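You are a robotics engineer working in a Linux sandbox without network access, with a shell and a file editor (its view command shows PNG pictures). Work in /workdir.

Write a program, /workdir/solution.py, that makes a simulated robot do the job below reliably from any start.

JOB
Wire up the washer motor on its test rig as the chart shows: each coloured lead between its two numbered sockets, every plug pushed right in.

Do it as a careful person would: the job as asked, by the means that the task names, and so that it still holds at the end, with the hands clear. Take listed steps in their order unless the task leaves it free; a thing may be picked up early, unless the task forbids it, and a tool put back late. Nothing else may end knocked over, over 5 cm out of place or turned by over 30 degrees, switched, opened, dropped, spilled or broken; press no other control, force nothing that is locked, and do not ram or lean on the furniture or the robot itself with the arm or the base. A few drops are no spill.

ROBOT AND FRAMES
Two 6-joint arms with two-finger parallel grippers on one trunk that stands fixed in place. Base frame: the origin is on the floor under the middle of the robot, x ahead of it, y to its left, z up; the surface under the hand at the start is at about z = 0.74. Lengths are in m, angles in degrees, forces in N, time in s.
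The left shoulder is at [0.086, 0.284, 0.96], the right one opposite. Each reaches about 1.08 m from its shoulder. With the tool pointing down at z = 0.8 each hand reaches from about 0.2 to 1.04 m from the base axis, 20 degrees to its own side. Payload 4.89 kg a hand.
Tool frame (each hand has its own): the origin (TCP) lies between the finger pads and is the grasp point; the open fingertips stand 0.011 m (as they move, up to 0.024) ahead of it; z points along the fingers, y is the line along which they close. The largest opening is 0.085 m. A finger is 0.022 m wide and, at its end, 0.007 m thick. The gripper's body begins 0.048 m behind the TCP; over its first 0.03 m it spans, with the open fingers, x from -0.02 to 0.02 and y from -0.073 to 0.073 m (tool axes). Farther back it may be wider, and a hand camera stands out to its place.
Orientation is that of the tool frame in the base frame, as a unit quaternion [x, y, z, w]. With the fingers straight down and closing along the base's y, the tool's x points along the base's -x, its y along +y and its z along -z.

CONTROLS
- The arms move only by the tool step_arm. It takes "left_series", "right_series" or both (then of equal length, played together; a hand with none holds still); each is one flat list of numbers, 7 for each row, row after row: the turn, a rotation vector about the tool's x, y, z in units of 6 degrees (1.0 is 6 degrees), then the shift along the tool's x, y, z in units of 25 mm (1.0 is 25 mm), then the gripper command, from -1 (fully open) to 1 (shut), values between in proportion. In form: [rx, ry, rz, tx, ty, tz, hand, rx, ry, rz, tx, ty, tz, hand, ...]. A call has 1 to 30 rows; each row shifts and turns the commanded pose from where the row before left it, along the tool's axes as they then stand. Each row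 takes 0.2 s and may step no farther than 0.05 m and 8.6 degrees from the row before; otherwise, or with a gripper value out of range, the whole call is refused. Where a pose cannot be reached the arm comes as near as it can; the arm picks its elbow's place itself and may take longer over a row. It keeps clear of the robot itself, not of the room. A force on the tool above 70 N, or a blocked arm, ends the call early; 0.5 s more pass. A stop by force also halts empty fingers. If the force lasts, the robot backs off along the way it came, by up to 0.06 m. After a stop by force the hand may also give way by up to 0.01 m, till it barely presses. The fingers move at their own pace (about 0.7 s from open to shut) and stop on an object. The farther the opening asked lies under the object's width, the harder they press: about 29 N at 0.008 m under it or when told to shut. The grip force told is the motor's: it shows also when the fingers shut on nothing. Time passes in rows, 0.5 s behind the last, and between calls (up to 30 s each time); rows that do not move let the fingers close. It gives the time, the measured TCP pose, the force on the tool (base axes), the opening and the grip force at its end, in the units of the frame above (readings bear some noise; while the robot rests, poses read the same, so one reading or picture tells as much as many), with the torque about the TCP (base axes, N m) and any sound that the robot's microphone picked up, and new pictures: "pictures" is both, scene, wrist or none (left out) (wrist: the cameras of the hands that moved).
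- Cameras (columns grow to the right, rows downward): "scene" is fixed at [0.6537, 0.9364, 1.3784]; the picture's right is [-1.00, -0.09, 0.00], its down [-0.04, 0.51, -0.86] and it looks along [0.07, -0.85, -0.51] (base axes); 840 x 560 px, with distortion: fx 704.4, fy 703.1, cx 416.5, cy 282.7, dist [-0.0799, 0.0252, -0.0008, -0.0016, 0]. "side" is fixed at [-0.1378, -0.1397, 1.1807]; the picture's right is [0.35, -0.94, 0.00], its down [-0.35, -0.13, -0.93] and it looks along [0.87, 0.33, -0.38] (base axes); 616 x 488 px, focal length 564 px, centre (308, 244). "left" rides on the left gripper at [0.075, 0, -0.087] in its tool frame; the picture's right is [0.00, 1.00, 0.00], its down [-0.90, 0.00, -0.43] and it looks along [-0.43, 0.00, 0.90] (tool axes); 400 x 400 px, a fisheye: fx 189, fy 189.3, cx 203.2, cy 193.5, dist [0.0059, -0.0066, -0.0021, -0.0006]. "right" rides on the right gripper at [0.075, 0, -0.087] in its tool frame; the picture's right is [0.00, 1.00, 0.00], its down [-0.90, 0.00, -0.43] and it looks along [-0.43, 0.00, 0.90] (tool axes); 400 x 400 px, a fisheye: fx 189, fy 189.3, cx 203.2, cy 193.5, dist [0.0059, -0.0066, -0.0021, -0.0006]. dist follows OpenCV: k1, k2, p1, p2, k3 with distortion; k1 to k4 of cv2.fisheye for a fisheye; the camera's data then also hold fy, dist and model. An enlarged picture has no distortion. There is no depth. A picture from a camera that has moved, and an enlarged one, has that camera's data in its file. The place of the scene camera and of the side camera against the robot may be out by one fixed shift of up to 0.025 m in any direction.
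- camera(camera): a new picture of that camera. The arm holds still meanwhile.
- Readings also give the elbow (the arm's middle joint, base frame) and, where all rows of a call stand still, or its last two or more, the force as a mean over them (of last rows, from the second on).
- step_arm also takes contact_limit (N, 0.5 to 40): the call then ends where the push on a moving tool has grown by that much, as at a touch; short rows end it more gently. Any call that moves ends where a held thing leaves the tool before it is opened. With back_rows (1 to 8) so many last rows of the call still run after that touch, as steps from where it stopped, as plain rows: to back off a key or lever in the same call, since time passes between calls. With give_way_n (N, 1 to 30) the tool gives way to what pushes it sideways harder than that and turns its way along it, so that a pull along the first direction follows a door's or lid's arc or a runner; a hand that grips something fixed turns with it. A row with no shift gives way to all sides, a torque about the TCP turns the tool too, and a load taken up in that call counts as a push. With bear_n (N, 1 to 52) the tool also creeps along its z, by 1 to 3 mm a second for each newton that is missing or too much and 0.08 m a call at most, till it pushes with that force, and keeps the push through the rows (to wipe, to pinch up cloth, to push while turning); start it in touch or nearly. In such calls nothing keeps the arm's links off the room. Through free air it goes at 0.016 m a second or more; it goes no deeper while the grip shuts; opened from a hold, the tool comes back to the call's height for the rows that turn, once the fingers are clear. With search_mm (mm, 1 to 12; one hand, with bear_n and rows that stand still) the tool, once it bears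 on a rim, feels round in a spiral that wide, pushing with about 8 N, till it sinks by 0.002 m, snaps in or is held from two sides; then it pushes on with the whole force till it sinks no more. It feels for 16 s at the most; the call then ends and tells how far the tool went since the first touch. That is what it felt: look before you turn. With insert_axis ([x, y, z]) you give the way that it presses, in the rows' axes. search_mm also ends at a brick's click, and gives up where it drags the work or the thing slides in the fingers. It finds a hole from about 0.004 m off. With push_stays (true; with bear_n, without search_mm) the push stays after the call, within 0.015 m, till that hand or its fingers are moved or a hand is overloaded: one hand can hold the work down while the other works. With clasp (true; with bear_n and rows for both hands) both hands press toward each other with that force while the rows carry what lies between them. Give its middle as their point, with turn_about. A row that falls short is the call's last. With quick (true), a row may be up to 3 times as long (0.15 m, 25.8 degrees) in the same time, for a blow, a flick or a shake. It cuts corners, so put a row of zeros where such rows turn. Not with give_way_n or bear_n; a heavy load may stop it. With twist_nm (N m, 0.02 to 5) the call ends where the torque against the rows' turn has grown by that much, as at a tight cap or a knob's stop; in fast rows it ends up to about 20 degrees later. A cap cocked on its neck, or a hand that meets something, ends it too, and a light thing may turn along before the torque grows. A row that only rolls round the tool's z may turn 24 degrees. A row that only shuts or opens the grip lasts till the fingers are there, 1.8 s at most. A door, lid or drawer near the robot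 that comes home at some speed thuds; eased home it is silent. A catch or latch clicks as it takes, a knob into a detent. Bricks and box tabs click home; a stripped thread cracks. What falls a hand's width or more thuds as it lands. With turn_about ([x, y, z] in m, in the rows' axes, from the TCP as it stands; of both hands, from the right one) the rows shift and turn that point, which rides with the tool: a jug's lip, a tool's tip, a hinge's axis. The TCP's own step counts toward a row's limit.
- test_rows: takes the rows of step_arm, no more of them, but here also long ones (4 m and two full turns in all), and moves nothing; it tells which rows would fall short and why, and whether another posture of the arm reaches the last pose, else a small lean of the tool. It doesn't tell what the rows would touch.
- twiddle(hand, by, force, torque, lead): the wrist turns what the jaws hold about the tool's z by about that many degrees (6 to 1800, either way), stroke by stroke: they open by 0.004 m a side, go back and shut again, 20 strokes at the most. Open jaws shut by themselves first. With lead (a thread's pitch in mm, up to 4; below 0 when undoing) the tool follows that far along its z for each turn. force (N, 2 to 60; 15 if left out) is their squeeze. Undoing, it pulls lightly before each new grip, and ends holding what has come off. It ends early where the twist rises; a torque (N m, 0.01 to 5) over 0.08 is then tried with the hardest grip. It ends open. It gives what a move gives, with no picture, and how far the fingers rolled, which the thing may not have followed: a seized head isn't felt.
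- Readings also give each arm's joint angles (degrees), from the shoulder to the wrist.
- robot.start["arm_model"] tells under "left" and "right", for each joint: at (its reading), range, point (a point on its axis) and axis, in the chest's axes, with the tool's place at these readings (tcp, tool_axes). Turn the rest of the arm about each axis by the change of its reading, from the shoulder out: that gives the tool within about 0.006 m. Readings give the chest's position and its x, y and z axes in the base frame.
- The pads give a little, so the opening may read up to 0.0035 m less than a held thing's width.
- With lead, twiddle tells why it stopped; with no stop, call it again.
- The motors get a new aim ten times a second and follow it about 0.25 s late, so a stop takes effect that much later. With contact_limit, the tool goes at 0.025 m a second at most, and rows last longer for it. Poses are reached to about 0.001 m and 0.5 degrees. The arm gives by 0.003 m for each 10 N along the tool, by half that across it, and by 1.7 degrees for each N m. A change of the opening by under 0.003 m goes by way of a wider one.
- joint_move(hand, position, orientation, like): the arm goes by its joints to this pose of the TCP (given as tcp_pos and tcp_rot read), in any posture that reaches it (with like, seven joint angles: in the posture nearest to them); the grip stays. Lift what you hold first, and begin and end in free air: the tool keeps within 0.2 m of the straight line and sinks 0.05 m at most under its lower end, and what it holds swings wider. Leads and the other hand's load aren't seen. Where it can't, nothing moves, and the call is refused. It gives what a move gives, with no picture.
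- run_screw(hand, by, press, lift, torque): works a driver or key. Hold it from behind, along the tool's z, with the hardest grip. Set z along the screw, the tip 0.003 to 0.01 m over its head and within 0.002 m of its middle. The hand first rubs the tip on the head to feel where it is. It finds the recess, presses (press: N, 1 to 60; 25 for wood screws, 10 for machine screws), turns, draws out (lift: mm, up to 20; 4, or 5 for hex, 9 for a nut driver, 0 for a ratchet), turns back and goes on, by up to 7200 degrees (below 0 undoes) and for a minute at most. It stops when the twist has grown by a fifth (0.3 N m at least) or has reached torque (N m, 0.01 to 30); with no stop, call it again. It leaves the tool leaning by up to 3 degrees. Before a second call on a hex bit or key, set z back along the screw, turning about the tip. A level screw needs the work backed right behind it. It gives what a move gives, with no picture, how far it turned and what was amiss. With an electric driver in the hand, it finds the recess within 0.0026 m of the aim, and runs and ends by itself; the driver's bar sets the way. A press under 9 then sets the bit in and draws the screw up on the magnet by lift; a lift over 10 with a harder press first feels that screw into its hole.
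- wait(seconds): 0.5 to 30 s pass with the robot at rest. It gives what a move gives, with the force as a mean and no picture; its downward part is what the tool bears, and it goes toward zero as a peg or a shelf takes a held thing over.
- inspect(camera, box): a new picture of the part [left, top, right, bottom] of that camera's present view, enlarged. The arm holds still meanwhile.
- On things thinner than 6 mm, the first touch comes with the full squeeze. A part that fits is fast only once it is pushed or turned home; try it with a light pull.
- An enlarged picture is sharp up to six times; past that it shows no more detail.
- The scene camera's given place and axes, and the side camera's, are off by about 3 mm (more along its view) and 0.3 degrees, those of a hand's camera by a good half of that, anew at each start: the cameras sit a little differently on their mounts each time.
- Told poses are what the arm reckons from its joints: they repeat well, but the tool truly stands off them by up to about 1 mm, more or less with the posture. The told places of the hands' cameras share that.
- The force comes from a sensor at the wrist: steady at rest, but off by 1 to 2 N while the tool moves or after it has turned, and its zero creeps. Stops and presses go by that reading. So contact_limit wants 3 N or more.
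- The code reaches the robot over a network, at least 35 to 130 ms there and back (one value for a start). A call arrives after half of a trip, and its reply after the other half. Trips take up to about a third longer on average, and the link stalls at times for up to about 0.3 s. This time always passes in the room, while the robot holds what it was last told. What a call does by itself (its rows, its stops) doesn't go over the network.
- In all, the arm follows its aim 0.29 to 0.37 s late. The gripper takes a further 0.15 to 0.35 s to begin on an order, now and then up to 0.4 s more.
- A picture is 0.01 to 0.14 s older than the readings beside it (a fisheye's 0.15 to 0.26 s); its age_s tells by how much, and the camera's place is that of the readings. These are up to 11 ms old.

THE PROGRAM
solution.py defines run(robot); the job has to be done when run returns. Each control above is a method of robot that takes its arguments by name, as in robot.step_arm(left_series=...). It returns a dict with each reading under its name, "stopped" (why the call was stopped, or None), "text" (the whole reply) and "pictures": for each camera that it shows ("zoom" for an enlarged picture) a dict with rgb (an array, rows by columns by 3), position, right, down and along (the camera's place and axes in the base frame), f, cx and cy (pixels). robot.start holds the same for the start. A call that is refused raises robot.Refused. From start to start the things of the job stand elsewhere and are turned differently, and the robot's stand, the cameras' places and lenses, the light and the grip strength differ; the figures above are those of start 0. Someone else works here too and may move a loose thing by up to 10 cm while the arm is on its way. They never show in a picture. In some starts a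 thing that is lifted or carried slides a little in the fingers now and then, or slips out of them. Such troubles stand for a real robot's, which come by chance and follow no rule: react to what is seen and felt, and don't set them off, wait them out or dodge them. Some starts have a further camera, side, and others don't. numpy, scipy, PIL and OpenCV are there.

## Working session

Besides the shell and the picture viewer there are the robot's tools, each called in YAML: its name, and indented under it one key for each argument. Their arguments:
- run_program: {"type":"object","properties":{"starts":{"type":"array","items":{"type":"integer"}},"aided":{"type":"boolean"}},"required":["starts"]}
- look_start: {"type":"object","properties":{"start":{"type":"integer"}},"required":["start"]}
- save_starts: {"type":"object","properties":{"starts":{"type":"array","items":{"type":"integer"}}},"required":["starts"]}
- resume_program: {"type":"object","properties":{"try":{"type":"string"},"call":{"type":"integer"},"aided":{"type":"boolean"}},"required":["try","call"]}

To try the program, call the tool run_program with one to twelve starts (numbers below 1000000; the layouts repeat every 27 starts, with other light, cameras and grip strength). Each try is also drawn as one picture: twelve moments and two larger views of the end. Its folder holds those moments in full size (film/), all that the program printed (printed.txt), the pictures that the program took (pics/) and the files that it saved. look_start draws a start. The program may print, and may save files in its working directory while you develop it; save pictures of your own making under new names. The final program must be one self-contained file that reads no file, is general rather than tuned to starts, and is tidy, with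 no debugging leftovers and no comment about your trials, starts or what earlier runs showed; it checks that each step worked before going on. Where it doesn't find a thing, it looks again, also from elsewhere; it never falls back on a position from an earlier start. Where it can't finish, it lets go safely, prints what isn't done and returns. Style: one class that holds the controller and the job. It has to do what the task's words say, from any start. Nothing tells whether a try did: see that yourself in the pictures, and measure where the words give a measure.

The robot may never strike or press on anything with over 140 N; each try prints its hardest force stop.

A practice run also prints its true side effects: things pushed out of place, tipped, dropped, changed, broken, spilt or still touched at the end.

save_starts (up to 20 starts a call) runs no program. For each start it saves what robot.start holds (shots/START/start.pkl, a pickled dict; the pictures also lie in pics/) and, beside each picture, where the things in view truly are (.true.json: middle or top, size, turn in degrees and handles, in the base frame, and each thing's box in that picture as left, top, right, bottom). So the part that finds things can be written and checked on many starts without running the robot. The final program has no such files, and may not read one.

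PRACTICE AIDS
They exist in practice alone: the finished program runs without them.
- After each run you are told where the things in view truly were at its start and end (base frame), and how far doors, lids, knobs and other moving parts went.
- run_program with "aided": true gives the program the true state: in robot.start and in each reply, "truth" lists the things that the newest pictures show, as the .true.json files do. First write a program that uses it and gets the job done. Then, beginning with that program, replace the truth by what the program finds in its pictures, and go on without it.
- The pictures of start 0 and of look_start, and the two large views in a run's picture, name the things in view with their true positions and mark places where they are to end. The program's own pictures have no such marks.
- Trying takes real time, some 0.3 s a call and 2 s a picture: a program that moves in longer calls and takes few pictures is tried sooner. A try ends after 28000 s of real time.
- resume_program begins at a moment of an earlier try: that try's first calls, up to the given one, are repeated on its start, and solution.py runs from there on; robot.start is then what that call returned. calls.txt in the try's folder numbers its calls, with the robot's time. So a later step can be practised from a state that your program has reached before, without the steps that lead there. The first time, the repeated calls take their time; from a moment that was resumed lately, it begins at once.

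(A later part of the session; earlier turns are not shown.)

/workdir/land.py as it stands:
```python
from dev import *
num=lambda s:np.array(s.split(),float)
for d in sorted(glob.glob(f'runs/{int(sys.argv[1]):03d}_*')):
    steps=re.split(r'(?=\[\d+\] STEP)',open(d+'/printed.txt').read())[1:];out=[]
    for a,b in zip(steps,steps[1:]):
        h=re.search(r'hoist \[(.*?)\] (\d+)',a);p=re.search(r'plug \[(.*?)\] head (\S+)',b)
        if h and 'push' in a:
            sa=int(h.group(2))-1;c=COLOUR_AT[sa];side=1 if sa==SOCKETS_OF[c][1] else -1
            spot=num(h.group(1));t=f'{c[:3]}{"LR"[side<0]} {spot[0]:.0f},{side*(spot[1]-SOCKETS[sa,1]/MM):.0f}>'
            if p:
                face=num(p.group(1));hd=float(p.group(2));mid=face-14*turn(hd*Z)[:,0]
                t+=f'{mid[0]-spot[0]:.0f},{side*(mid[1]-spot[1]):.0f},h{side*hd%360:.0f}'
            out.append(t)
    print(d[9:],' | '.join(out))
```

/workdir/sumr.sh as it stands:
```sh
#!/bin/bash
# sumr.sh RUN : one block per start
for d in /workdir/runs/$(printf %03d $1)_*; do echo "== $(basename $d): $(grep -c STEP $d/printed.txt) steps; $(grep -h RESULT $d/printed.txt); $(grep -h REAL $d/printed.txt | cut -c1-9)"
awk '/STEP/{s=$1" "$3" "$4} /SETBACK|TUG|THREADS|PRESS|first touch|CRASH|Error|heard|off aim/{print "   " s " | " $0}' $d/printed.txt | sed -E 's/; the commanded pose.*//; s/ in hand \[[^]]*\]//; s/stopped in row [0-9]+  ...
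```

run_program:
  starts: [18,19,20,21,22,23,24,26,52,27,30,31]

```text
start 18: the program ran to its end; ended at 1091 s after 529 calls; force stops 0; side effects: none; picture: runs/013_start18/film.png
truly, at the start (base frame, m): green lead middle [0.694, 0.322, 0.743]; green plug middle [0.771, 0.277, 0.746], turned -134.0 degrees; green plug middle [0.742, 0.246, 0.746], turned -134.0 degrees; black lead middle [0.897, 0.465, 0.743]; black plug middle [0.969, 0.412, 0.746], turned -140.0 degrees; black plug middle [0.937, 0.385, 0.746], turned -140.0 degrees; white lead middle [0.668, 0.229, 0.743]; white plug middle [0.75, 0.194, 0.746], turned -127.0 degrees; white plug middle [0.725, 0.16, 0.746], turned -127.0 degrees; red lead middle [0.747, 0.467, 0.743]; red plug middle [0.808, 0.401, 0.746], turned -151.0 degrees; red plug middle [0.772, 0.38, 0.746], turned -151.0 degrees; blue lead middle [0.424, 0.14, 0.743]; blue plug middle [0.464, 0.059, 0.746], turned -167.0 degrees; blue plug middle [0.424, 0.05, 0.746], turned -166.0 degrees; orange lead middle [0.63, 0.181, 0.743]
truly, at the end (base frame, m): green lead middle [0.865, 0.32, 0.762]; green plug middle [0.941, 0.275, 0.78], turned -135.0 degrees; green plug middle [0.908, 0.243, 0.78], turned -135.0 degrees; black lead middle [0.799, 0.252, 0.762]; black plug middle [0.886, 0.22, 0.78], turned -135.0 degrees; black plug middle [0.831, 0.165, 0.78], turned -135.0 degrees; white lead middle [0.776, 0.229, 0.764]; white plug middle [0.863, 0.198, 0.78], turned -135.0 degrees; white plug middle [0.808, 0.143, 0.78], turned -135.0 degrees; red lead middle [0.698, 0.151, 0.762]; red plug middle [0.785, 0.12, 0.78], turned -135.0 degrees; red plug middle [0.73, 0.065, 0.78], turned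 -135.0 degrees; blue lead middle [0.653, 0.097, 0.769]; blue plug middle [0.763, 0.097, 0.78], turned -135.0 degrees; blue plug middle [0.652, -0.013, 0.78], turned -135.0 degrees; orange lead middle [0.632, 0.086, 0.761]

start 19: the program ran to its end; ended at 1039 s after 532 calls; force stops 0; side effects: none; picture: runs/013_start19/film.png
truly, at the start (base frame, m): green lead middle [0.739, 0.184, 0.743]; green plug middle [0.828, 0.169, 0.746], turned -113.0 degrees; green plug middle [0.811, 0.13, 0.746], turned -113.0 degrees; black lead middle [0.812, 0.447, 0.743]; black plug middle [0.899, 0.422, 0.746], turned -120.0 degrees; black plug middle [0.878, 0.385, 0.746], turned -120.0 degrees; white lead middle [0.663, 0.21, 0.743]; white plug middle [0.75, 0.187, 0.746], turned -117.0 degrees; white plug middle [0.731, 0.149, 0.746], turned -117.0 degrees; red lead middle [0.779, 0.402, 0.743]; red plug middle [0.856, 0.357, 0.746], turned -134.0 degrees; red plug middle [0.827, 0.326, 0.746], turned -134.0 degrees; blue lead middle [0.576, 0.033, 0.743]; blue plug middle [0.646, -0.024, 0.746], turned -143.0 degrees; blue plug middle [0.612, -0.05, 0.746], turned -142.0 degrees; orange lead middle [0.605, 0.047, 0.744]
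truly, at the end (base frame, m): green lead middle [0.9, 0.283, 0.761]; green plug middle [0.976, 0.24, 0.78], turned -135.0 degrees; green plug middle [0.944, 0.208, 0.78], turned -135.0 degrees; black lead middle [0.834, 0.217, 0.763]; black plug middle [0.921, 0.185, 0.78], turned -135.0 degrees; black plug middle [0.866, 0.13, 0.78], turned -135.0 degrees; white lead middle [0.812, 0.196, 0.766]; white plug middle [0.898, 0.162, 0.78], turned -135.0 degrees; white plug middle [0.843, 0.107, 0.78], turned -135.0 degrees; red lead middle [0.733, 0.117, 0.765]; red plug middle [0.821, 0.085, 0.78], turned -135.0 degrees; red plug middle [0.765, 0.029, 0.78], turned -135.0 degrees; blue lead middle [0.686, 0.057, 0.784]; blue plug middle [0.688, -0.048, 0.78], turned 45.0 degrees; blue plug middle [0.798, 0.062, 0.78], turned -135.0 degrees; orange lead middle [0.666, 0.048, 0.761]

start 20: the program ran to its end; ended at 1034 s after 533 calls; force stops 0; side effects: none; picture: runs/013_start20/film.png
truly, at the start (base frame, m): green lead middle [0.683, 0.245, 0.743]; green plug middle [0.767, 0.214, 0.746], turned -124.0 degrees; green plug middle [0.744, 0.179, 0.746], turned -124.0 degrees; black lead middle [0.812, 0.288, 0.743]; black plug middle [0.868, 0.229, 0.746], turned -135.0 degrees; black plug middle [0.838, 0.199, 0.746], turned -135.0 degrees; white lead middle [0.604, 0.256, 0.743]; white plug middle [0.668, 0.192, 0.746], turned -144.0 degrees; white plug middle [0.633, 0.171, 0.746], turned -149.0 degrees; red lead middle [0.745, 0.391, 0.743]; red plug middle [0.78, 0.308, 0.746], turned -171.0 degrees; red plug middle [0.739, 0.301, 0.746], turned -171.0 degrees; blue lead middle [0.463, -0.002, 0.743]; blue plug middle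 [0.519, -0.072, 0.746], turned -155.0 degrees; blue plug middle [0.481, -0.09, 0.746], turned -155.0 degrees; orange lead middle [0.563, 0.13, 0.743]
truly, at the end (base frame, m): green lead middle [0.864, 0.248, 0.763]; green plug middle [0.941, 0.205, 0.78], turned -135.0 degrees; green plug middle [0.908, 0.172, 0.78], turned -135.0 degrees; black lead middle [0.811, 0.191, 0.766]; black plug middle [0.886, 0.15, 0.78], turned -135.0 degrees; black plug middle [0.83, 0.094, 0.78], turned -135.0 degrees; white lead middle [0.777, 0.159, 0.763]; white plug middle [0.863, 0.127, 0.78], turned -135.0 degrees; white plug middle [0.808, 0.072, 0.78], turned -136.0 degrees; red lead middle [0.697, 0.08, 0.764]; red plug middle [0.785, 0.049, 0.78], turned -135.0 degrees; red plug middle [0.73, -0.006, 0.78], turned -135.0 degrees; blue lead middle [0.653, 0.026, 0.768]; blue plug middle [0.763, 0.027, 0.78], turned -135.0 degrees; blue plug middle [0.652, -0.084, 0.78], turned -135.0 degrees; orange lead middle [0.632, 0.015, 0.763]

start 21: the program ran to its end; ended at 1062 s after 535 calls; force stops 0; side effects: none; picture: runs/013_start21/film.png
truly, at the start (base frame, m): green lead middle [0.753, 0.322, 0.743]; green plug middle [0.819, 0.267, 0.746], turned -144.0 degrees; green plug middle [0.79, 0.237, 0.746], turned -148.0 degrees; black lead middle [0.729, 0.497, 0.743]; black plug middle [0.792, 0.432, 0.746], turned -149.0 degrees; black plug middle [0.756, 0.411, 0.746], turned -149.0 degrees; white lead middle [0.632, 0.312, 0.743]; white plug middle [0.706, 0.261, 0.746], turned -137.0 degrees; white plug middle [0.679, 0.236, 0.746], turned -136.0 degrees; red lead middle [0.801, 0.366, 0.743]; red plug middle [0.89, 0.341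, 0.746], turned -118.0 degrees; red plug middle [0.865, 0.307, 0.746], turned -120.0 degrees; blue lead middle [0.392, 0.099, 0.743]; blue plug middle [0.466, 0.047, 0.746], turned -139.0 degrees; blue plug middle [0.434, 0.019, 0.746], turned -139.0 degrees; orange lead middle [0.646, 0.209, 0.743]
truly, at the end (base frame, m): green lead middle [0.865, 0.319, 0.762]; green plug middle [0.941, 0.276, 0.78], turned -135.0 degrees; green plug middle [0.908, 0.243, 0.78], turned -135.0 degrees; black lead middle [0.801, 0.253, 0.762]; black plug middle [0.886, 0.22, 0.78], turned -135.0 degrees; black plug middle [0.831, 0.165, 0.78], turned -136.0 degrees; white lead middle [0.776, 0.23, 0.765]; white plug middle [0.863, 0.198, 0.78], turned -135.0 degrees; white plug middle [0.808, 0.143, 0.78], turned -135.0 degrees; red lead middle [0.697, 0.15, 0.762]; red plug middle [0.785, 0.12, 0.78], turned -135.0 degrees; red plug middle [0.73, 0.065, 0.78], turned -135.0 degrees; blue lead middle [0.652, 0.097, 0.769]; blue plug middle [0.763, 0.097, 0.78], turned -135.0 degrees; blue plug middle [0.652, -0.013, 0.78], turned -135.0 degrees; orange lead middle [0.632, 0.086, 0.761]

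start 22: the program ran to its end; ended at 1041 s after 527 calls; force stops 0; side effects: none; picture: runs/013_start22/film.png
truly, at the start (base frame, m): green lead middle [0.687, 0.202, 0.743]; green plug middle [0.759, 0.151, 0.746], turned -136.0 degrees; green plug middle [0.729, 0.121, 0.746], turned -136.0 degrees; black lead middle [0.834, 0.368, 0.743]; black plug middle [0.918, 0.335, 0.746], turned -125.0 degrees; black plug middle [0.894, 0.301, 0.746], turned -125.0 degrees; white lead middle [0.583, 0.22, 0.743]; white plug middle [0.665, 0.183, 0.746], turned -128.0 degrees; white plug middle [0.639, 0.15, 0.746], turned -128.0 degrees; red lead middle [0.757, 0.321, 0.743]; red plug middle [0.795, 0.24, 0.746], turned -168.0 degrees; red plug middle [0.754, 0.231, 0.746], turned -168.0 degrees; blue lead middle [0.344, 0.064, 0.743]; blue plug middle [0.42, 0.015, 0.746], turned -136.0 degrees; blue plug middle [0.389, -0.014, 0.746], turned -136.0 degrees; orange lead middle [0.504, 0.176, 0.743]
truly, at the end (base frame, m): green lead middle [0.833, 0.287, 0.762]; green plug middle [0.905, 0.24, 0.78], turned -135.0 degrees; green plug middle [0.873, 0.208, 0.78], turned -135.0 degrees; black lead middle [0.763, 0.217, 0.764]; black plug middle [0.85, 0.185, 0.78], turned -135.0 degrees; black plug middle [0.795, 0.13, 0.78], turned -135.0 degrees; white lead middle [0.741, 0.194, 0.763]; white plug middle [0.828, 0.162, 0.78], turned -135.0 degrees; white plug middle [0.772, 0.107, 0.78], turned -135.0 degrees; red lead middle [0.663, 0.116, 0.762]; red plug middle [0.75, 0.084, 0.78], turned -135.0 degrees; red plug middle [0.695, 0.029, 0.78], turned -135.0 degrees; blue lead middle [0.617, 0.061, 0.77]; blue plug middle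 [0.727, 0.062, 0.78], turned -135.0 degrees; blue plug middle [0.617, -0.048, 0.78], turned -135.0 degrees; orange lead middle [0.596, 0.05, 0.763]

start 23: the program ran to its end; ended at 1203 s after 599 calls; force stops 0; side effects: none; picture: runs/013_start23/film.png
truly, at the start (base frame, m): green lead middle [0.816, 0.225, 0.743]; green plug middle [0.889, 0.173, 0.746], turned -139.0 degrees; green plug middle [0.858, 0.145, 0.746], turned -139.0 degrees; black lead middle [0.767, 0.387, 0.743]; black plug middle [0.831, 0.323, 0.746], turned -149.0 degrees; black plug middle [0.795, 0.301, 0.746], turned -149.0 degrees; white lead middle [0.735, 0.12, 0.743]; white plug middle [0.821, 0.093, 0.746], turned -121.0 degrees; white plug middle [0.8, 0.057, 0.746], turned -121.0 degrees; red lead middle [0.862, 0.273, 0.743]; red plug middle [0.952, 0.265, 0.746], turned -109.0 degrees; red plug middle [0.938, 0.225, 0.746], turned -109.0 degrees; blue lead middle [0.484, -0.035, 0.743]; blue plug middle [0.568, -0.06, 0.746], turned -114.0 degrees; blue plug middle [0.551, -0.098, 0.746], turned -114.0 degrees; orange lead middle [0.645, 0.118, 0.743]
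truly, at the end (base frame, m): green lead middle [0.936, 0.249, 0.763]; green plug middle [1.011, 0.205, 0.78], turned -135.0 degrees; green plug middle [0.979, 0.172, 0.78], turned -135.0 degrees; black lead middle [0.869, 0.182, 0.766]; black plug middle [0.956, 0.15, 0.78], turned -135.0 degrees; black plug middle [0.901, 0.094, 0.78], turned -135.0 degrees; white lead middle [0.847, 0.157, 0.761]; white plug middle [0.934, 0.127, 0.78], turned -135.0 degrees; white plug middle [0.878, 0.072, 0.78], turned -135.0 degrees; red lead middle [0.769, 0.081, 0.765]; red plug middle [0.856, 0.049, 0.78], turned -135.0 degrees; red plug middle [0.801, -0.006, 0.78], turned -135.0 degrees; blue lead middle [0.726, 0.026, 0.764]; blue plug middle [0.833, 0.027, 0.78], turned -135.0 degrees; blue plug middle [0.723, -0.084, 0.78], turned -135.0 degrees; orange lead middle [0.701, 0.014, 0.763]

start 24: the program ran to its end; ended at 1121 s after 577 calls; force stops 0; side effects: none; picture: runs/013_start24/film.png
truly, at the start (base frame, m): green lead middle [0.703, 0.28, 0.743]; green plug middle [0.773, 0.223, 0.746], turned -141.0 degrees; green plug middle [0.74, 0.198, 0.746], turned -142.0 degrees; black lead middle [0.831, 0.335, 0.743]; black plug middle [0.866, 0.252, 0.746], turned -171.0 degrees; black plug middle [0.824, 0.245, 0.746], turned -171.0 degrees; white lead middle [0.567, 0.087, 0.743]; white plug middle [0.657, 0.082, 0.746], turned -107.0 degrees; white plug middle [0.645, 0.042, 0.746], turned -107.0 degrees; red lead middle [0.697, 0.342, 0.744]; red plug middle [0.787, 0.335, 0.746], turned -105.0 degrees; red plug middle [0.774, 0.296, 0.746], turned -109.0 degrees; blue lead middle [0.434, -0.006, 0.743]; blue plug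 middle [0.513, -0.049, 0.746], turned -132.0 degrees; blue plug middle [0.485, -0.08, 0.746], turned -132.0 degrees; orange lead middle [0.642, 0.232, 0.743]
truly, at the end (base frame, m): green lead middle [0.829, 0.284, 0.765]; green plug middle [0.905, 0.24, 0.78], turned -135.0 degrees; green plug middle [0.873, 0.208, 0.78], turned -135.0 degrees; black lead middle [0.763, 0.216, 0.762]; black plug middle [0.85, 0.185, 0.78], turned -135.0 degrees; black plug middle [0.795, 0.13, 0.78], turned -135.0 degrees; white lead middle [0.741, 0.193, 0.761]; white plug middle [0.828, 0.162, 0.78], turned -135.0 degrees; white plug middle [0.772, 0.107, 0.78], turned -135.0 degrees; red lead middle [0.663, 0.116, 0.764]; red plug middle [0.75, 0.084, 0.78], turned -135.0 degrees; red plug middle [0.695, 0.029, 0.78], turned -135.0 degrees; blue lead middle [0.619, 0.061, 0.763]; blue plug middle [0.727, 0.062, 0.78], turned -135.0 degrees; blue plug middle [0.617, -0.048, 0.78], turned -136.0 degrees; orange lead middle [0.596, 0.051, 0.764]

start 26: the program ran to its end; ended at 1148 s after 574 calls; force stops 0; side effects: none; picture: runs/013_start26/film.png
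truly, at the start (base frame, m): green lead middle [0.747, 0.296, 0.743]; green plug middle [0.822, 0.246, 0.746], turned -138.0 degrees; green plug middle [0.79, 0.218, 0.746], turned -138.0 degrees; black lead middle [0.836, 0.338, 0.743]; black plug middle [0.893, 0.278, 0.746], turned -136.0 degrees; black plug middle [0.862, 0.249, 0.746], turned -136.0 degrees; white lead middle [0.686, 0.222, 0.743]; white plug middle [0.764, 0.178, 0.746], turned -133.0 degrees; white plug middle [0.736, 0.147, 0.746], turned -133.0 degrees; red lead middle [0.719, 0.405, 0.743]; red plug middle [0.797, 0.361, 0.746], turned -133.0 degrees; red plug middle [0.769, 0.33, 0.746], turned -133.0 degrees; blue lead middle [0.414, 0.066, 0.743]; blue plug middle [0.462, -0.01, 0.746], turned -161.0 degrees; blue plug middle [0.422, -0.024, 0.746], turned -161.0 degrees; orange lead middle [0.57, 0.168, 0.743]
truly, at the end (base frame, m): green lead middle [0.83, 0.283, 0.762]; green plug middle [0.905, 0.24, 0.78], turned -135.0 degrees; green plug middle [0.873, 0.208, 0.78], turned -135.0 degrees; black lead middle [0.775, 0.225, 0.763]; black plug middle [0.85, 0.185, 0.78], turned -135.0 degrees; black plug middle [0.795, 0.13, 0.78], turned -135.0 degrees; white lead middle [0.741, 0.194, 0.763]; white plug middle [0.828, 0.162, 0.78], turned -135.0 degrees; white plug middle [0.772, 0.107, 0.78], turned -135.0 degrees; red lead middle [0.663, 0.116, 0.763]; red plug middle [0.75, 0.085, 0.78], turned -135.0 degrees; red plug middle [0.695, 0.029, 0.78], turned -135.0 degrees; blue lead middle [0.618, 0.061, 0.765]; blue plug middle [0.727, 0.062, 0.78], turned -135.0 degrees; blue plug middle [0.617, -0.048, 0.78], turned -135.0 degrees; orange lead middle [0.595, 0.05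, 0.765]

start 52: the program ran to its end; ended at 1071 s after 532 calls; force stops 0; side effects: none; picture: runs/013_start52/film.png
truly, at the start (base frame, m): green lead middle [0.716, 0.315, 0.743]; green plug middle [0.806, 0.304, 0.746], turned -111.0 degrees; green plug middle [0.791, 0.264, 0.746], turned -111.0 degrees; black lead middle [0.899, 0.477, 0.743]; black plug middle [0.966, 0.417, 0.746], turned -145.0 degrees; black plug middle [0.932, 0.393, 0.746], turned -145.0 degrees; white lead middle [0.661, 0.262, 0.743]; white plug middle [0.736, 0.212, 0.746], turned -138.0 degrees; white plug middle [0.705, 0.184, 0.746], turned -138.0 degrees; red lead middle [0.827, 0.524, 0.743]; red plug middle [0.894, 0.464, 0.746], turned -145.0 degrees; red plug middle [0.859, 0.439, 0.746], turned -146.0 degrees; blue lead middle [0.41, -0.029, 0.743]; blue plug middle [0.5, -0.036, 0.746], turned -108.0 degrees; blue plug middle [0.487, -0.076, 0.746], turned -108.0 degrees; orange lead middle [0.541, 0.29, 0.743]
truly, at the end (base frame, m): green lead middle [0.865, 0.389, 0.762]; green plug middle [0.941, 0.346, 0.78], turned -135.0 degrees; green plug middle [0.908, 0.314, 0.78], turned -135.0 degrees; black lead middle [0.8, 0.322, 0.761]; black plug middle [0.886, 0.291, 0.78], turned -135.0 degrees; black plug middle [0.83, 0.236, 0.78], turned -135.0 degrees; white lead middle [0.776, 0.3, 0.763]; white plug middle [0.863, 0.268, 0.78], turned -135.0 degrees; white plug middle [0.808, 0.213, 0.78], turned -135.0 degrees; red lead middle [0.699, 0.222, 0.761]; red plug middle [0.785, 0.191, 0.78], turned -135.0 degrees; red plug middle [0.73, 0.135, 0.78], turned -135.0 degrees; blue lead middle [0.653, 0.167, 0.767]; blue plug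 middle [0.763, 0.168, 0.78], turned -135.0 degrees; blue plug middle [0.652, 0.058, 0.78], turned -135.0 degrees; orange lead middle [0.631, 0.157, 0.767]

start 27: the program ran to its end; ended at 1180 s after 604 calls; force stops 0; side effects: none; picture: runs/013_start27/film.png
truly, at the start (base frame, m): green lead middle [0.726, 0.241, 0.744]; green plug middle [0.817, 0.213, 0.746], turned -116.0 degrees; green plug middle [0.789, 0.185, 0.746], turned -114.0 degrees; black lead middle [0.929, 0.36, 0.743]; black plug middle [0.999, 0.329, 0.746], turned -106.0 degrees; black plug middle [0.987, 0.288, 0.746], turned -106.0 degrees; white lead middle [0.617, 0.06, 0.743]; white plug middle [0.706, 0.042, 0.746], turned -115.0 degrees; white plug middle [0.688, 0.004, 0.746], turned -115.0 degrees; red lead middle [0.82, 0.349, 0.743]; red plug middle [0.91, 0.351, 0.746], turned -103.0 degrees; red plug middle [0.901, 0.31, 0.746], turned -102.0 degrees; blue lead middle [0.495, -0.072, 0.743]; blue plug middle [0.574, -0.112, 0.746], turned -126.0 degrees; blue plug middle [0.549, -0.146, 0.746], turned -126.0 degrees; orange lead middle [0.735, 0.204, 0.745]
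truly, at the end (base frame, m): green lead middle [0.903, 0.286, 0.761]; green plug middle [0.976, 0.24, 0.78], turned -135.0 degrees; green plug middle [0.944, 0.208, 0.78], turned -135.0 degrees; black lead middle [0.854, 0.227, 0.761]; black plug middle [0.921, 0.185, 0.78], turned -135.0 degrees; black plug middle [0.866, 0.13, 0.78], turned -135.0 degrees; white lead middle [0.811, 0.194, 0.764]; white plug middle [0.898, 0.162, 0.78], turned -135.0 degrees; white plug middle [0.843, 0.107, 0.78], turned -135.0 degrees; red lead middle [0.734, 0.116, 0.763]; red plug middle [0.821, 0.085, 0.78], turned -135.0 degrees; red plug middle [0.765, 0.029, 0.78], turned -135.0 degrees; blue lead middle [0.69, 0.062, 0.766]; blue plug middle [0.798, 0.062, 0.78], turned -135.0 degrees; blue plug middle [0.688, -0.048, 0.78], turned -135.0 degrees; orange lead middle [0.667, 0.051, 0.767]

start 30: the program ran to its end; ended at 1097 s after 564 calls; force stops 0; side effects: none; picture: runs/013_start30/film.png
truly, at the start (base frame, m): green lead middle [0.746, 0.165, 0.743]; green plug middle [0.823, 0.118, 0.746], turned -135.0 degrees; green plug middle [0.793, 0.089, 0.746], turned -135.0 degrees; black lead middle [0.866, 0.235, 0.743]; black plug middle [0.956, 0.225, 0.746], turned -110.0 degrees; black plug middle [0.941, 0.185, 0.746], turned -110.0 degrees; white lead middle [0.704, 0.089, 0.743]; white plug middle [0.755, 0.038, 0.746], turned -123.0 degrees; white plug middle [0.732, 0.003, 0.746], turned -123.0 degrees; red lead middle [0.901, 0.389, 0.743]; red plug middle [0.943, 0.31, 0.746], turned -165.0 degrees; red plug middle [0.903, 0.299, 0.746], turned -165.0 degrees; blue lead middle [0.45, 0.01, 0.743]; blue plug middle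 [0.537, -0.015, 0.746], turned -120.0 degrees; blue plug middle [0.516, -0.051, 0.746], turned -119.0 degrees; orange lead middle [0.595, 0.178, 0.743]
truly, at the end (base frame, m): green lead middle [0.936, 0.248, 0.763]; green plug middle [1.012, 0.205, 0.78], turned -135.0 degrees; green plug middle [0.979, 0.172, 0.78], turned -135.0 degrees; black lead middle [0.87, 0.181, 0.761]; black plug middle [0.956, 0.15, 0.78], turned -135.0 degrees; black plug middle [0.901, 0.094, 0.78], turned -135.0 degrees; white lead middle [0.867, 0.17, 0.767]; white plug middle [0.934, 0.127, 0.78], turned -135.0 degrees; white plug middle [0.878, 0.072, 0.78], turned -135.0 degrees; red lead middle [0.769, 0.08, 0.761]; red plug middle [0.856, 0.049, 0.78], turned -135.0 degrees; red plug middle [0.801, -0.006, 0.78], turned -135.0 degrees; blue lead middle [0.723, 0.025, 0.766]; blue plug middle [0.833, 0.027, 0.78], turned -135.0 degrees; blue plug middle [0.723, -0.084, 0.78], turned -135.0 degrees; orange lead middle [0.702, 0.016, 0.765]

start 31: the program ran to its end; ended at 1146 s after 588 calls; force stops 0; side effects: none; picture: runs/013_start31/film.png
truly, at the start (base frame, m): green lead middle [0.795, 0.383, 0.744]; green plug middle [0.829, 0.3, 0.746], turned -167.0 degrees; green plug middle [0.788, 0.293, 0.746], turned -173.0 degrees; black lead middle [0.857, 0.504, 0.743]; black plug middle [0.943, 0.478, 0.746], turned -121.0 degrees; black plug middle [0.922, 0.442, 0.746], turned -121.0 degrees; white lead middle [0.735, 0.238, 0.743]; white plug middle [0.815, 0.195, 0.746], turned -131.0 degrees; white plug middle [0.786, 0.165, 0.746], turned -129.0 degrees; red lead middle [0.843, 0.37, 0.743]; red plug middle [0.931, 0.352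, 0.746], turned -116.0 degrees; red plug middle [0.913, 0.313, 0.746], turned -115.0 degrees; blue lead middle [0.47, 0.125, 0.743]; blue plug middle [0.548, 0.08, 0.746], turned -134.0 degrees; blue plug middle [0.519, 0.05, 0.746], turned -133.0 degrees; orange lead middle [0.666, 0.224, 0.743]
truly, at the end (base frame, m): green lead middle [0.903, 0.356, 0.767]; green plug middle [0.944, 0.278, 0.78], turned 45.0 degrees; green plug middle [0.976, 0.311, 0.78], turned 85.0 degrees; black lead middle [0.835, 0.287, 0.761]; black plug middle [0.921, 0.256, 0.78], turned -135.0 degrees; black plug middle [0.866, 0.2, 0.78], turned -135.0 degrees; white lead middle [0.809, 0.246, 0.764]; white plug middle [0.843, 0.178, 0.78], turned 44.0 degrees; white plug middle [0.898, 0.233, 0.78], turned 45.0 degrees; red lead middle [0.734, 0.187, 0.762]; red plug middle [0.821, 0.155, 0.78], turned -135.0 degrees; red plug middle [0.765, 0.1, 0.78], turned -135.0 degrees; blue lead middle [0.688, 0.132, 0.767]; blue plug middle [0.798, 0.133, 0.78], turned -135.0 degrees; blue plug middle [0.688, 0.022, 0.78], turned -135.0 degrees; orange lead middle [0.668, 0.121, 0.762]
```

```bash
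cd /workdir && ./sumr.sh 13 170; python3 land.py 13 | tail -8
```

```text
== 013_start18: 16 steps; [529] RESULT 16 set() 1090.6; REAL 1306
== 013_start19: 16 steps; [532] RESULT 16 set() 1039.3; REAL 1329
== 013_start20: 16 steps; [533] RESULT 16 set() 1033.9; REAL 1332
== 013_start21: 16 steps; [535] RESULT 16 set() 1062.1; REAL 1344
== 013_start22: 16 steps; [527] RESULT 16 set() 1040.6; REAL 1347
== 013_start23: 19 steps; [599] RESULT 16 set() 1202.6; REAL 1562
 [246] yellow 1 | [259] text: heard: thud | the held thing left the tool
 [246] yellow 1 | [259] SETBACK the held thing left the tool
 [359] blue 0 | [367] plug [-112.4 -537.9 5. ] head 20 pitch -1 score 0.82 cost 0.73 open 11 tilt 0 TUG [-36.6 -13.2 -0. ]
 [502] red 0 | [510] plug [-87. 2.5 6.1] head 26 pitch -0 score 0.86 cost 0.87 open 11 tilt 0 THREADS TUG [-84.9 -39.9 -0. ]
== 013_start24: 18 steps; [577] RESULT 16 set() 1120.8; REAL 1418
 [215] black 0 | [223] plug [-38.1 -25.5 5.9] head -36 pitch -1 score 0.98 cost 0.72 open 11 tilt 0 TUG [-27. 18.7 -0. ]
 [358] green 0 | [366] plug [ -81.6 -106.1 5.1] head -6 pitch -1 score 0.89 cost 0.84 open 11 tilt 0 THREADS TUG [-80.5 10.1 -0. ]
== 013_start26: 18 steps; [574] RESULT 16 set() 1148.0; REAL 1403
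 [214] red 0 | [222] plug [-160.2 -32.8 5.8] head 2 pitch -2 score 0.98 cost 0.73 open 11 tilt 0 TUG [-39.6 -1.4 -0. ]
 [419] green 0 | [427] plug [-64. -56. 6.5] head -2 pitch -1 score 0.91 cost 0.78 open 11 tilt 0 TUG [-57. 3.2 -0. ]
== 013_start27: 19 steps; [604] RESULT 16 set() 1179.4; REAL 1506
 [278] orange 0 | [286] plug [ -82.8 -235. 5.6] head -50 pitch -2 score 0.90 cost 2.04 open 11 tilt 20 TUG [-25.8 29.2 0. ]
 [361] orange 0 | [369] plug [-115.3 -210.5 5.4] head -58 pitch -4 score 0.84 cost 1.40 open 11 tilt 0 TUG [-40. 63.6 0. ]
 [384] orange 0 | [392] plug [-162.9 -152.7 5.9] head -71 pitch -6 score 0.90 cost 1.57 open 11 tilt 0 TUG [-17.9 47.5 0. ]
== 013_start30: 17 steps; [564] RESULT 16 set() 1097.2; REAL 1337
 [226] red 0 | [234] plug [-123.8 21.7 6.8] head -29 pitch -0 score 0.99 cost 0.72 open 11 tilt 0 TUG [-28.7 16.5 -0. ]
== 013_start31: 18 steps; [588] RESULT 16 set() 1145.5; REAL 1472
 [217] white 0 | [234] SETBACK the plug sits badly in the fingers
 [308] orange 0 | [316] plug [ -80.9 -323.7 6.4] head -17 pitch 0 score 0.97 cost 0.81 open 11 tilt 0 TUG [-66.8 17.4 -0. ]
== 013_start52: 16 steps; [532] RESULT 16 set() 1071.3; REAL 1293
start22 greR -195,120>-1,-4,h91 | whiR -195,100>-5,-4,h100 | redR -145,170>-5,-16,h74 | blaL -195,100>-1,2,h98 | oraL -195,100>-6,-11,h100 | bluL -195,100>1,7,h94 | purR -195,90>-7,-19,h97 | yelL -195,100>3,10,h95
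start23 greR -175,150>-4,-15,h88 | whiL -155,50>-6,-7,h77 | blaR -195,100>-7,-15,h99 | yelL -205,70>-6,-8,h104 | purL -195,100>-0,0,h94 | bluL -195,50>4,21,h102 | oraR -195,100>4,13,h95 | redL -195,100>-1,9,h99
start24 whiR -155,170>-6,-9,h82 | bluR -195,100>2,9,h97 | oraL -195,100>-1,2,h99 | blaR -195,110>8,4,h90 | redR -195,100>-2,-6,h98 | greR -195,100>-6,-4,h100 | yelR -195,100>-1,0,h98 | purL -195,100>-1,-1,h101
start26 whiR -195,100>-2,-6,h99 | bluR -145,100>-7,2,h70 | oraR -185,140>8,5,h90 | yelL -185,50>-4,-7,h96 | purR -195,100>3,7,h95 | blaR -195,100>8,-4,h78 | greR -195,100>-29,-7,h88 | redR -195,100>-5,-11,h99
start27 greR -175,110>-5,-2,h63 | blaR -165,160>13,-17,h61 | whiR -195,120>3,4,h94 | bluR -195,100>2,5,h91 | redR -195,100>-3,-10,h99 | oraR -125,150>-7,-8,h62 | yelR -195,100>-4,-2,h81 | purR -195,100>-6,-15,h100
start30 blaR -195,60>-2,1,h101 | greR -195,100>2,7,h96 | whiR -195,100>19,-18,h67 | redR -135,100>-2,-10,h63 | yelR -175,150>37,43,h132 | purR -195,120>-0,2,h73 | bluL -135,60>12,24,h58 | oraR -195,100>-7,-14,h101
start31 redL -195,130>2,4,h97 | greR -195,100>1,1,h98 | blaL -195,100>-0,4,h98 | whiR -195,80>6,7,h147 | oraL -195,100>-8,-10,h99 | bluR -185,60>-3,12,h94 | yelR -195,100>21,35,h112 | purL -195,100>-3,0,h99
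start52 greR -195,100>-1,1,h97 | blaL -195,100>0,5,h95 | whiL -195,100>6,11,h92 | redR -125,50>-6,-1,h64 | yelR -195,100>-5,-3,h100 | purL -195,100>6,-11,h78 | bluR -165,160>-3,7,h69 | oraR -195,100>-8,-14,h101
```

```bash
cd /workdir && cat top.py; python3 top.py 13 18:-1 19:-1 20:-1 21:-1 22:-1 23:-1 24:-1 26:-1 52:-1 27:-1 30:-1 31:-1
```

```text
# top.py RUN START:call,call START:... : bench mosaics (0 = first, -1 = last)
from dev import *
ims=[]
for a in sys.argv[2:]:
    s,w=a.split(':');ims+=surveys(sys.argv[1],s,[int(x) for x in w.split(',')])
tile(ims,2)
```

View /workdir/v/s.png

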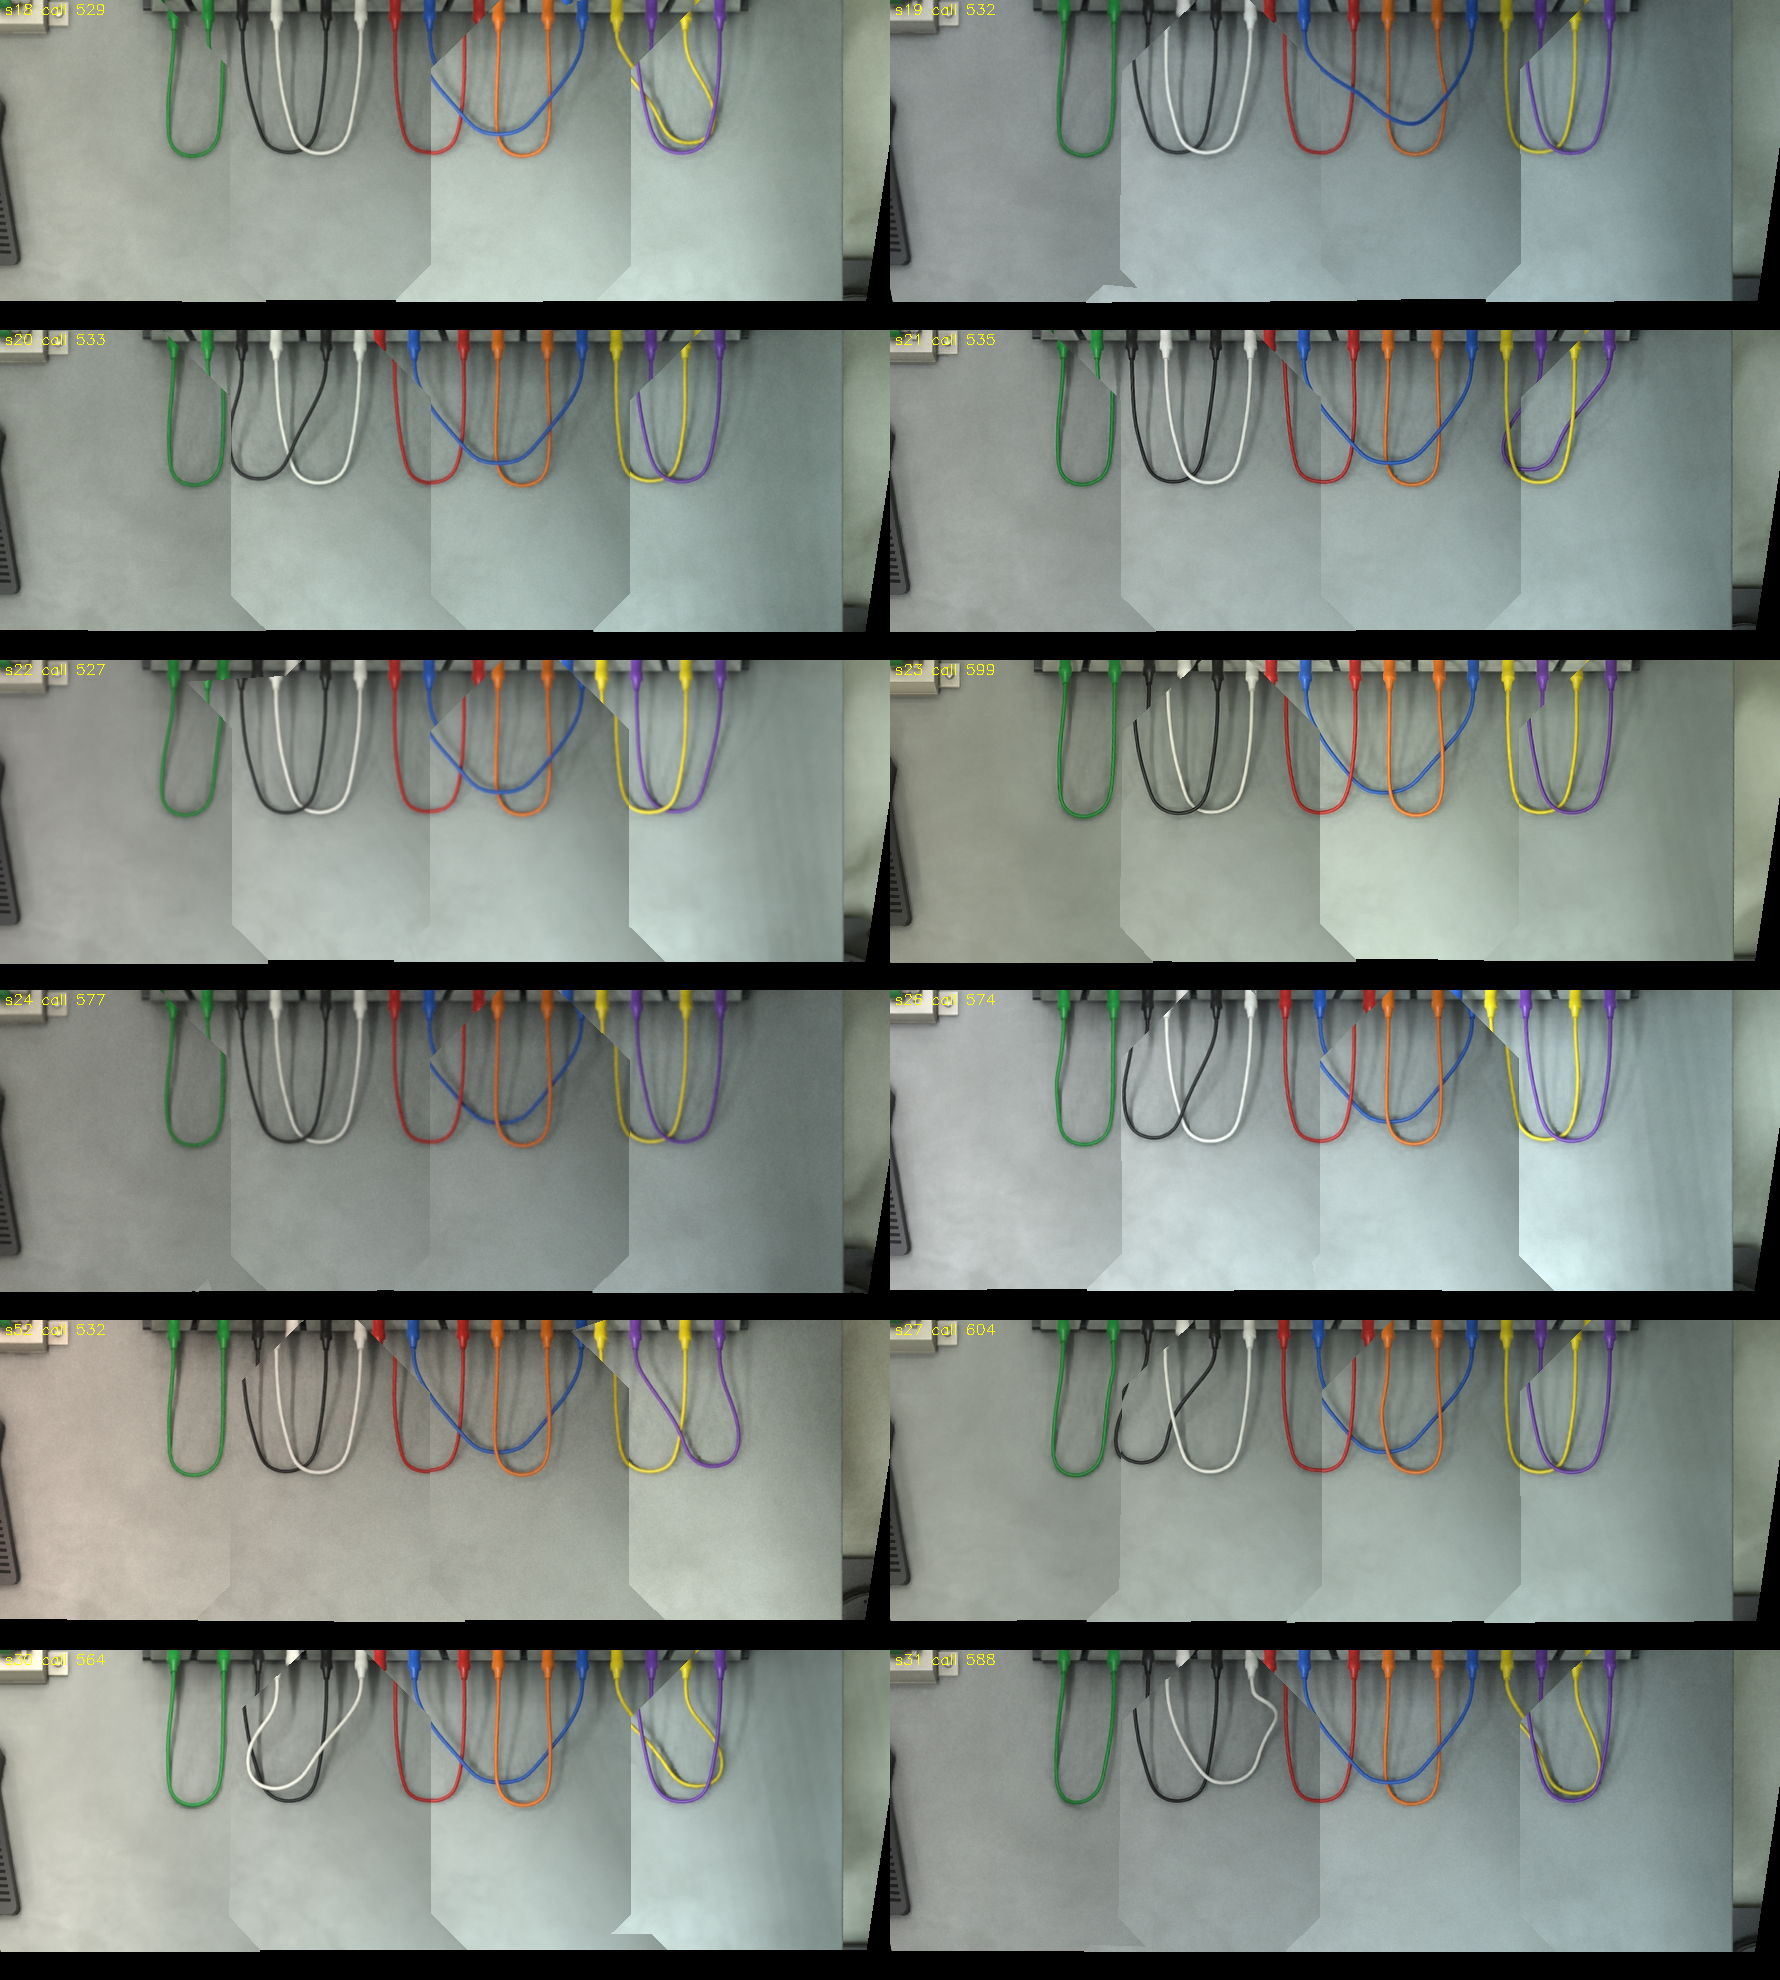

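```bash
cd /workdir && cp -r src old/src_run013 && ls runs | head -50; ls runs/001*/pics runs/002*/pics | head -40; ls v | head -30; cat shots/0/pics/*scene*.true.json | head -c 1500
```

```text
003_start0
004_start0
005_start0
006_start0
006_start10
006_start13
006_start17
006_start25
006_start3
007_start17
007_start25
007_start3
008_start17
009_start10
009_start17
010_start0
010_start1
010_start2
010_start3
010_start4
010_start5
011_start0
011_start1
011_start2
011_start4
011_start5
011_start6
011_start7
011_start8
012_start1
012_start11
012_start12
012_start14
012_start15
012_start16
012_start2
012_start6
012_start9
013_start18
013_start19
013_start20
013_start21
013_start22
013_start23
013_start24
013_start26
013_start27
013_start30
013_start31
013_start52
m0.png
m12.png
m16.png
m20.png
m24.png
m4.png
m8.png
s.png
side.png
{"time_s": 0.0, "things": [{"name": "green lead", "centre": [0.726, 0.241, 0.744], "corners": [[0.677, 0.251, 0.745], [0.768, 0.195, 0.746], [0.796, 0.224, 0.746], [0.691, 0.279, 0.742]], "top_z": 0.746, "box": [350, 392, 440, 444]}, {"name": "green plug", "centre": [0.817, 0.213, 0.746], "size": [0.011, 0.011, 0.051], "yaw": -116.0, "tilt": 90, "foot_top_z": [0.74, 0.751], "box": [320, 393, 353, 408]}, {"name": "green plug", "centre": [0.789, 0.185, 0.746], "size": [0.011, 0.011, 0.051], "yaw": -114.0, "tilt": 90, "foot_top_z": [0.74, 0.751], "box": [343, 381, 377, 396]}, {"name": "black lead", "centre": [0.929, 0.36, 0.743], "corners": [[0.965, 0.295, 0.746], [0.976, 0.335, 0.746], [0.906, 0.41, 0.742], [0.889, 0.394, 0.742]], "top_z": 0.746, "box": [190, 434, 248, 514]}, {"name": "black plug", "centre": [0.999, 0.329, 0.746], "size": [0.011, 0.011, 0.051], "yaw": -106.0, "tilt": 90, "foot_top_z": [0.74, 0.751], "box": [157, 445, 192, 460]}, {"name":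 "black plug", "centre": [0.987, 0.288, 0.746], "size": [0.011, 0.011, 0.051], "yaw": -106.0, "tilt": 90, "foot_top_z": [0.74, 0.751], "box": [177, 424, 212, 438]}, {"name": "white lead", "centre": [0.617, 0.06, 0.743], "corners": [[0.567, 0.064, 0.742], [0.667, 0.014, 0.746], [0.684, 0.052, 0.746], [0.577, 0.094, 0.742]], "top_z": 0.746, "box": [442, 322, 522, 359]}, {"name": "white plug", "centre": [0.706, 0.042, 0.746], "size": [0.011, 0.011, 0.051], "yaw": -115.0, "tilt": 90, "foot_top_z": [0.74, 0.751], "box": [413, 326, 44ls: cannot access 'runs/001*/pics': No such file or directory
ls: cannot access 'runs/002*/pics': No such file or directory
```

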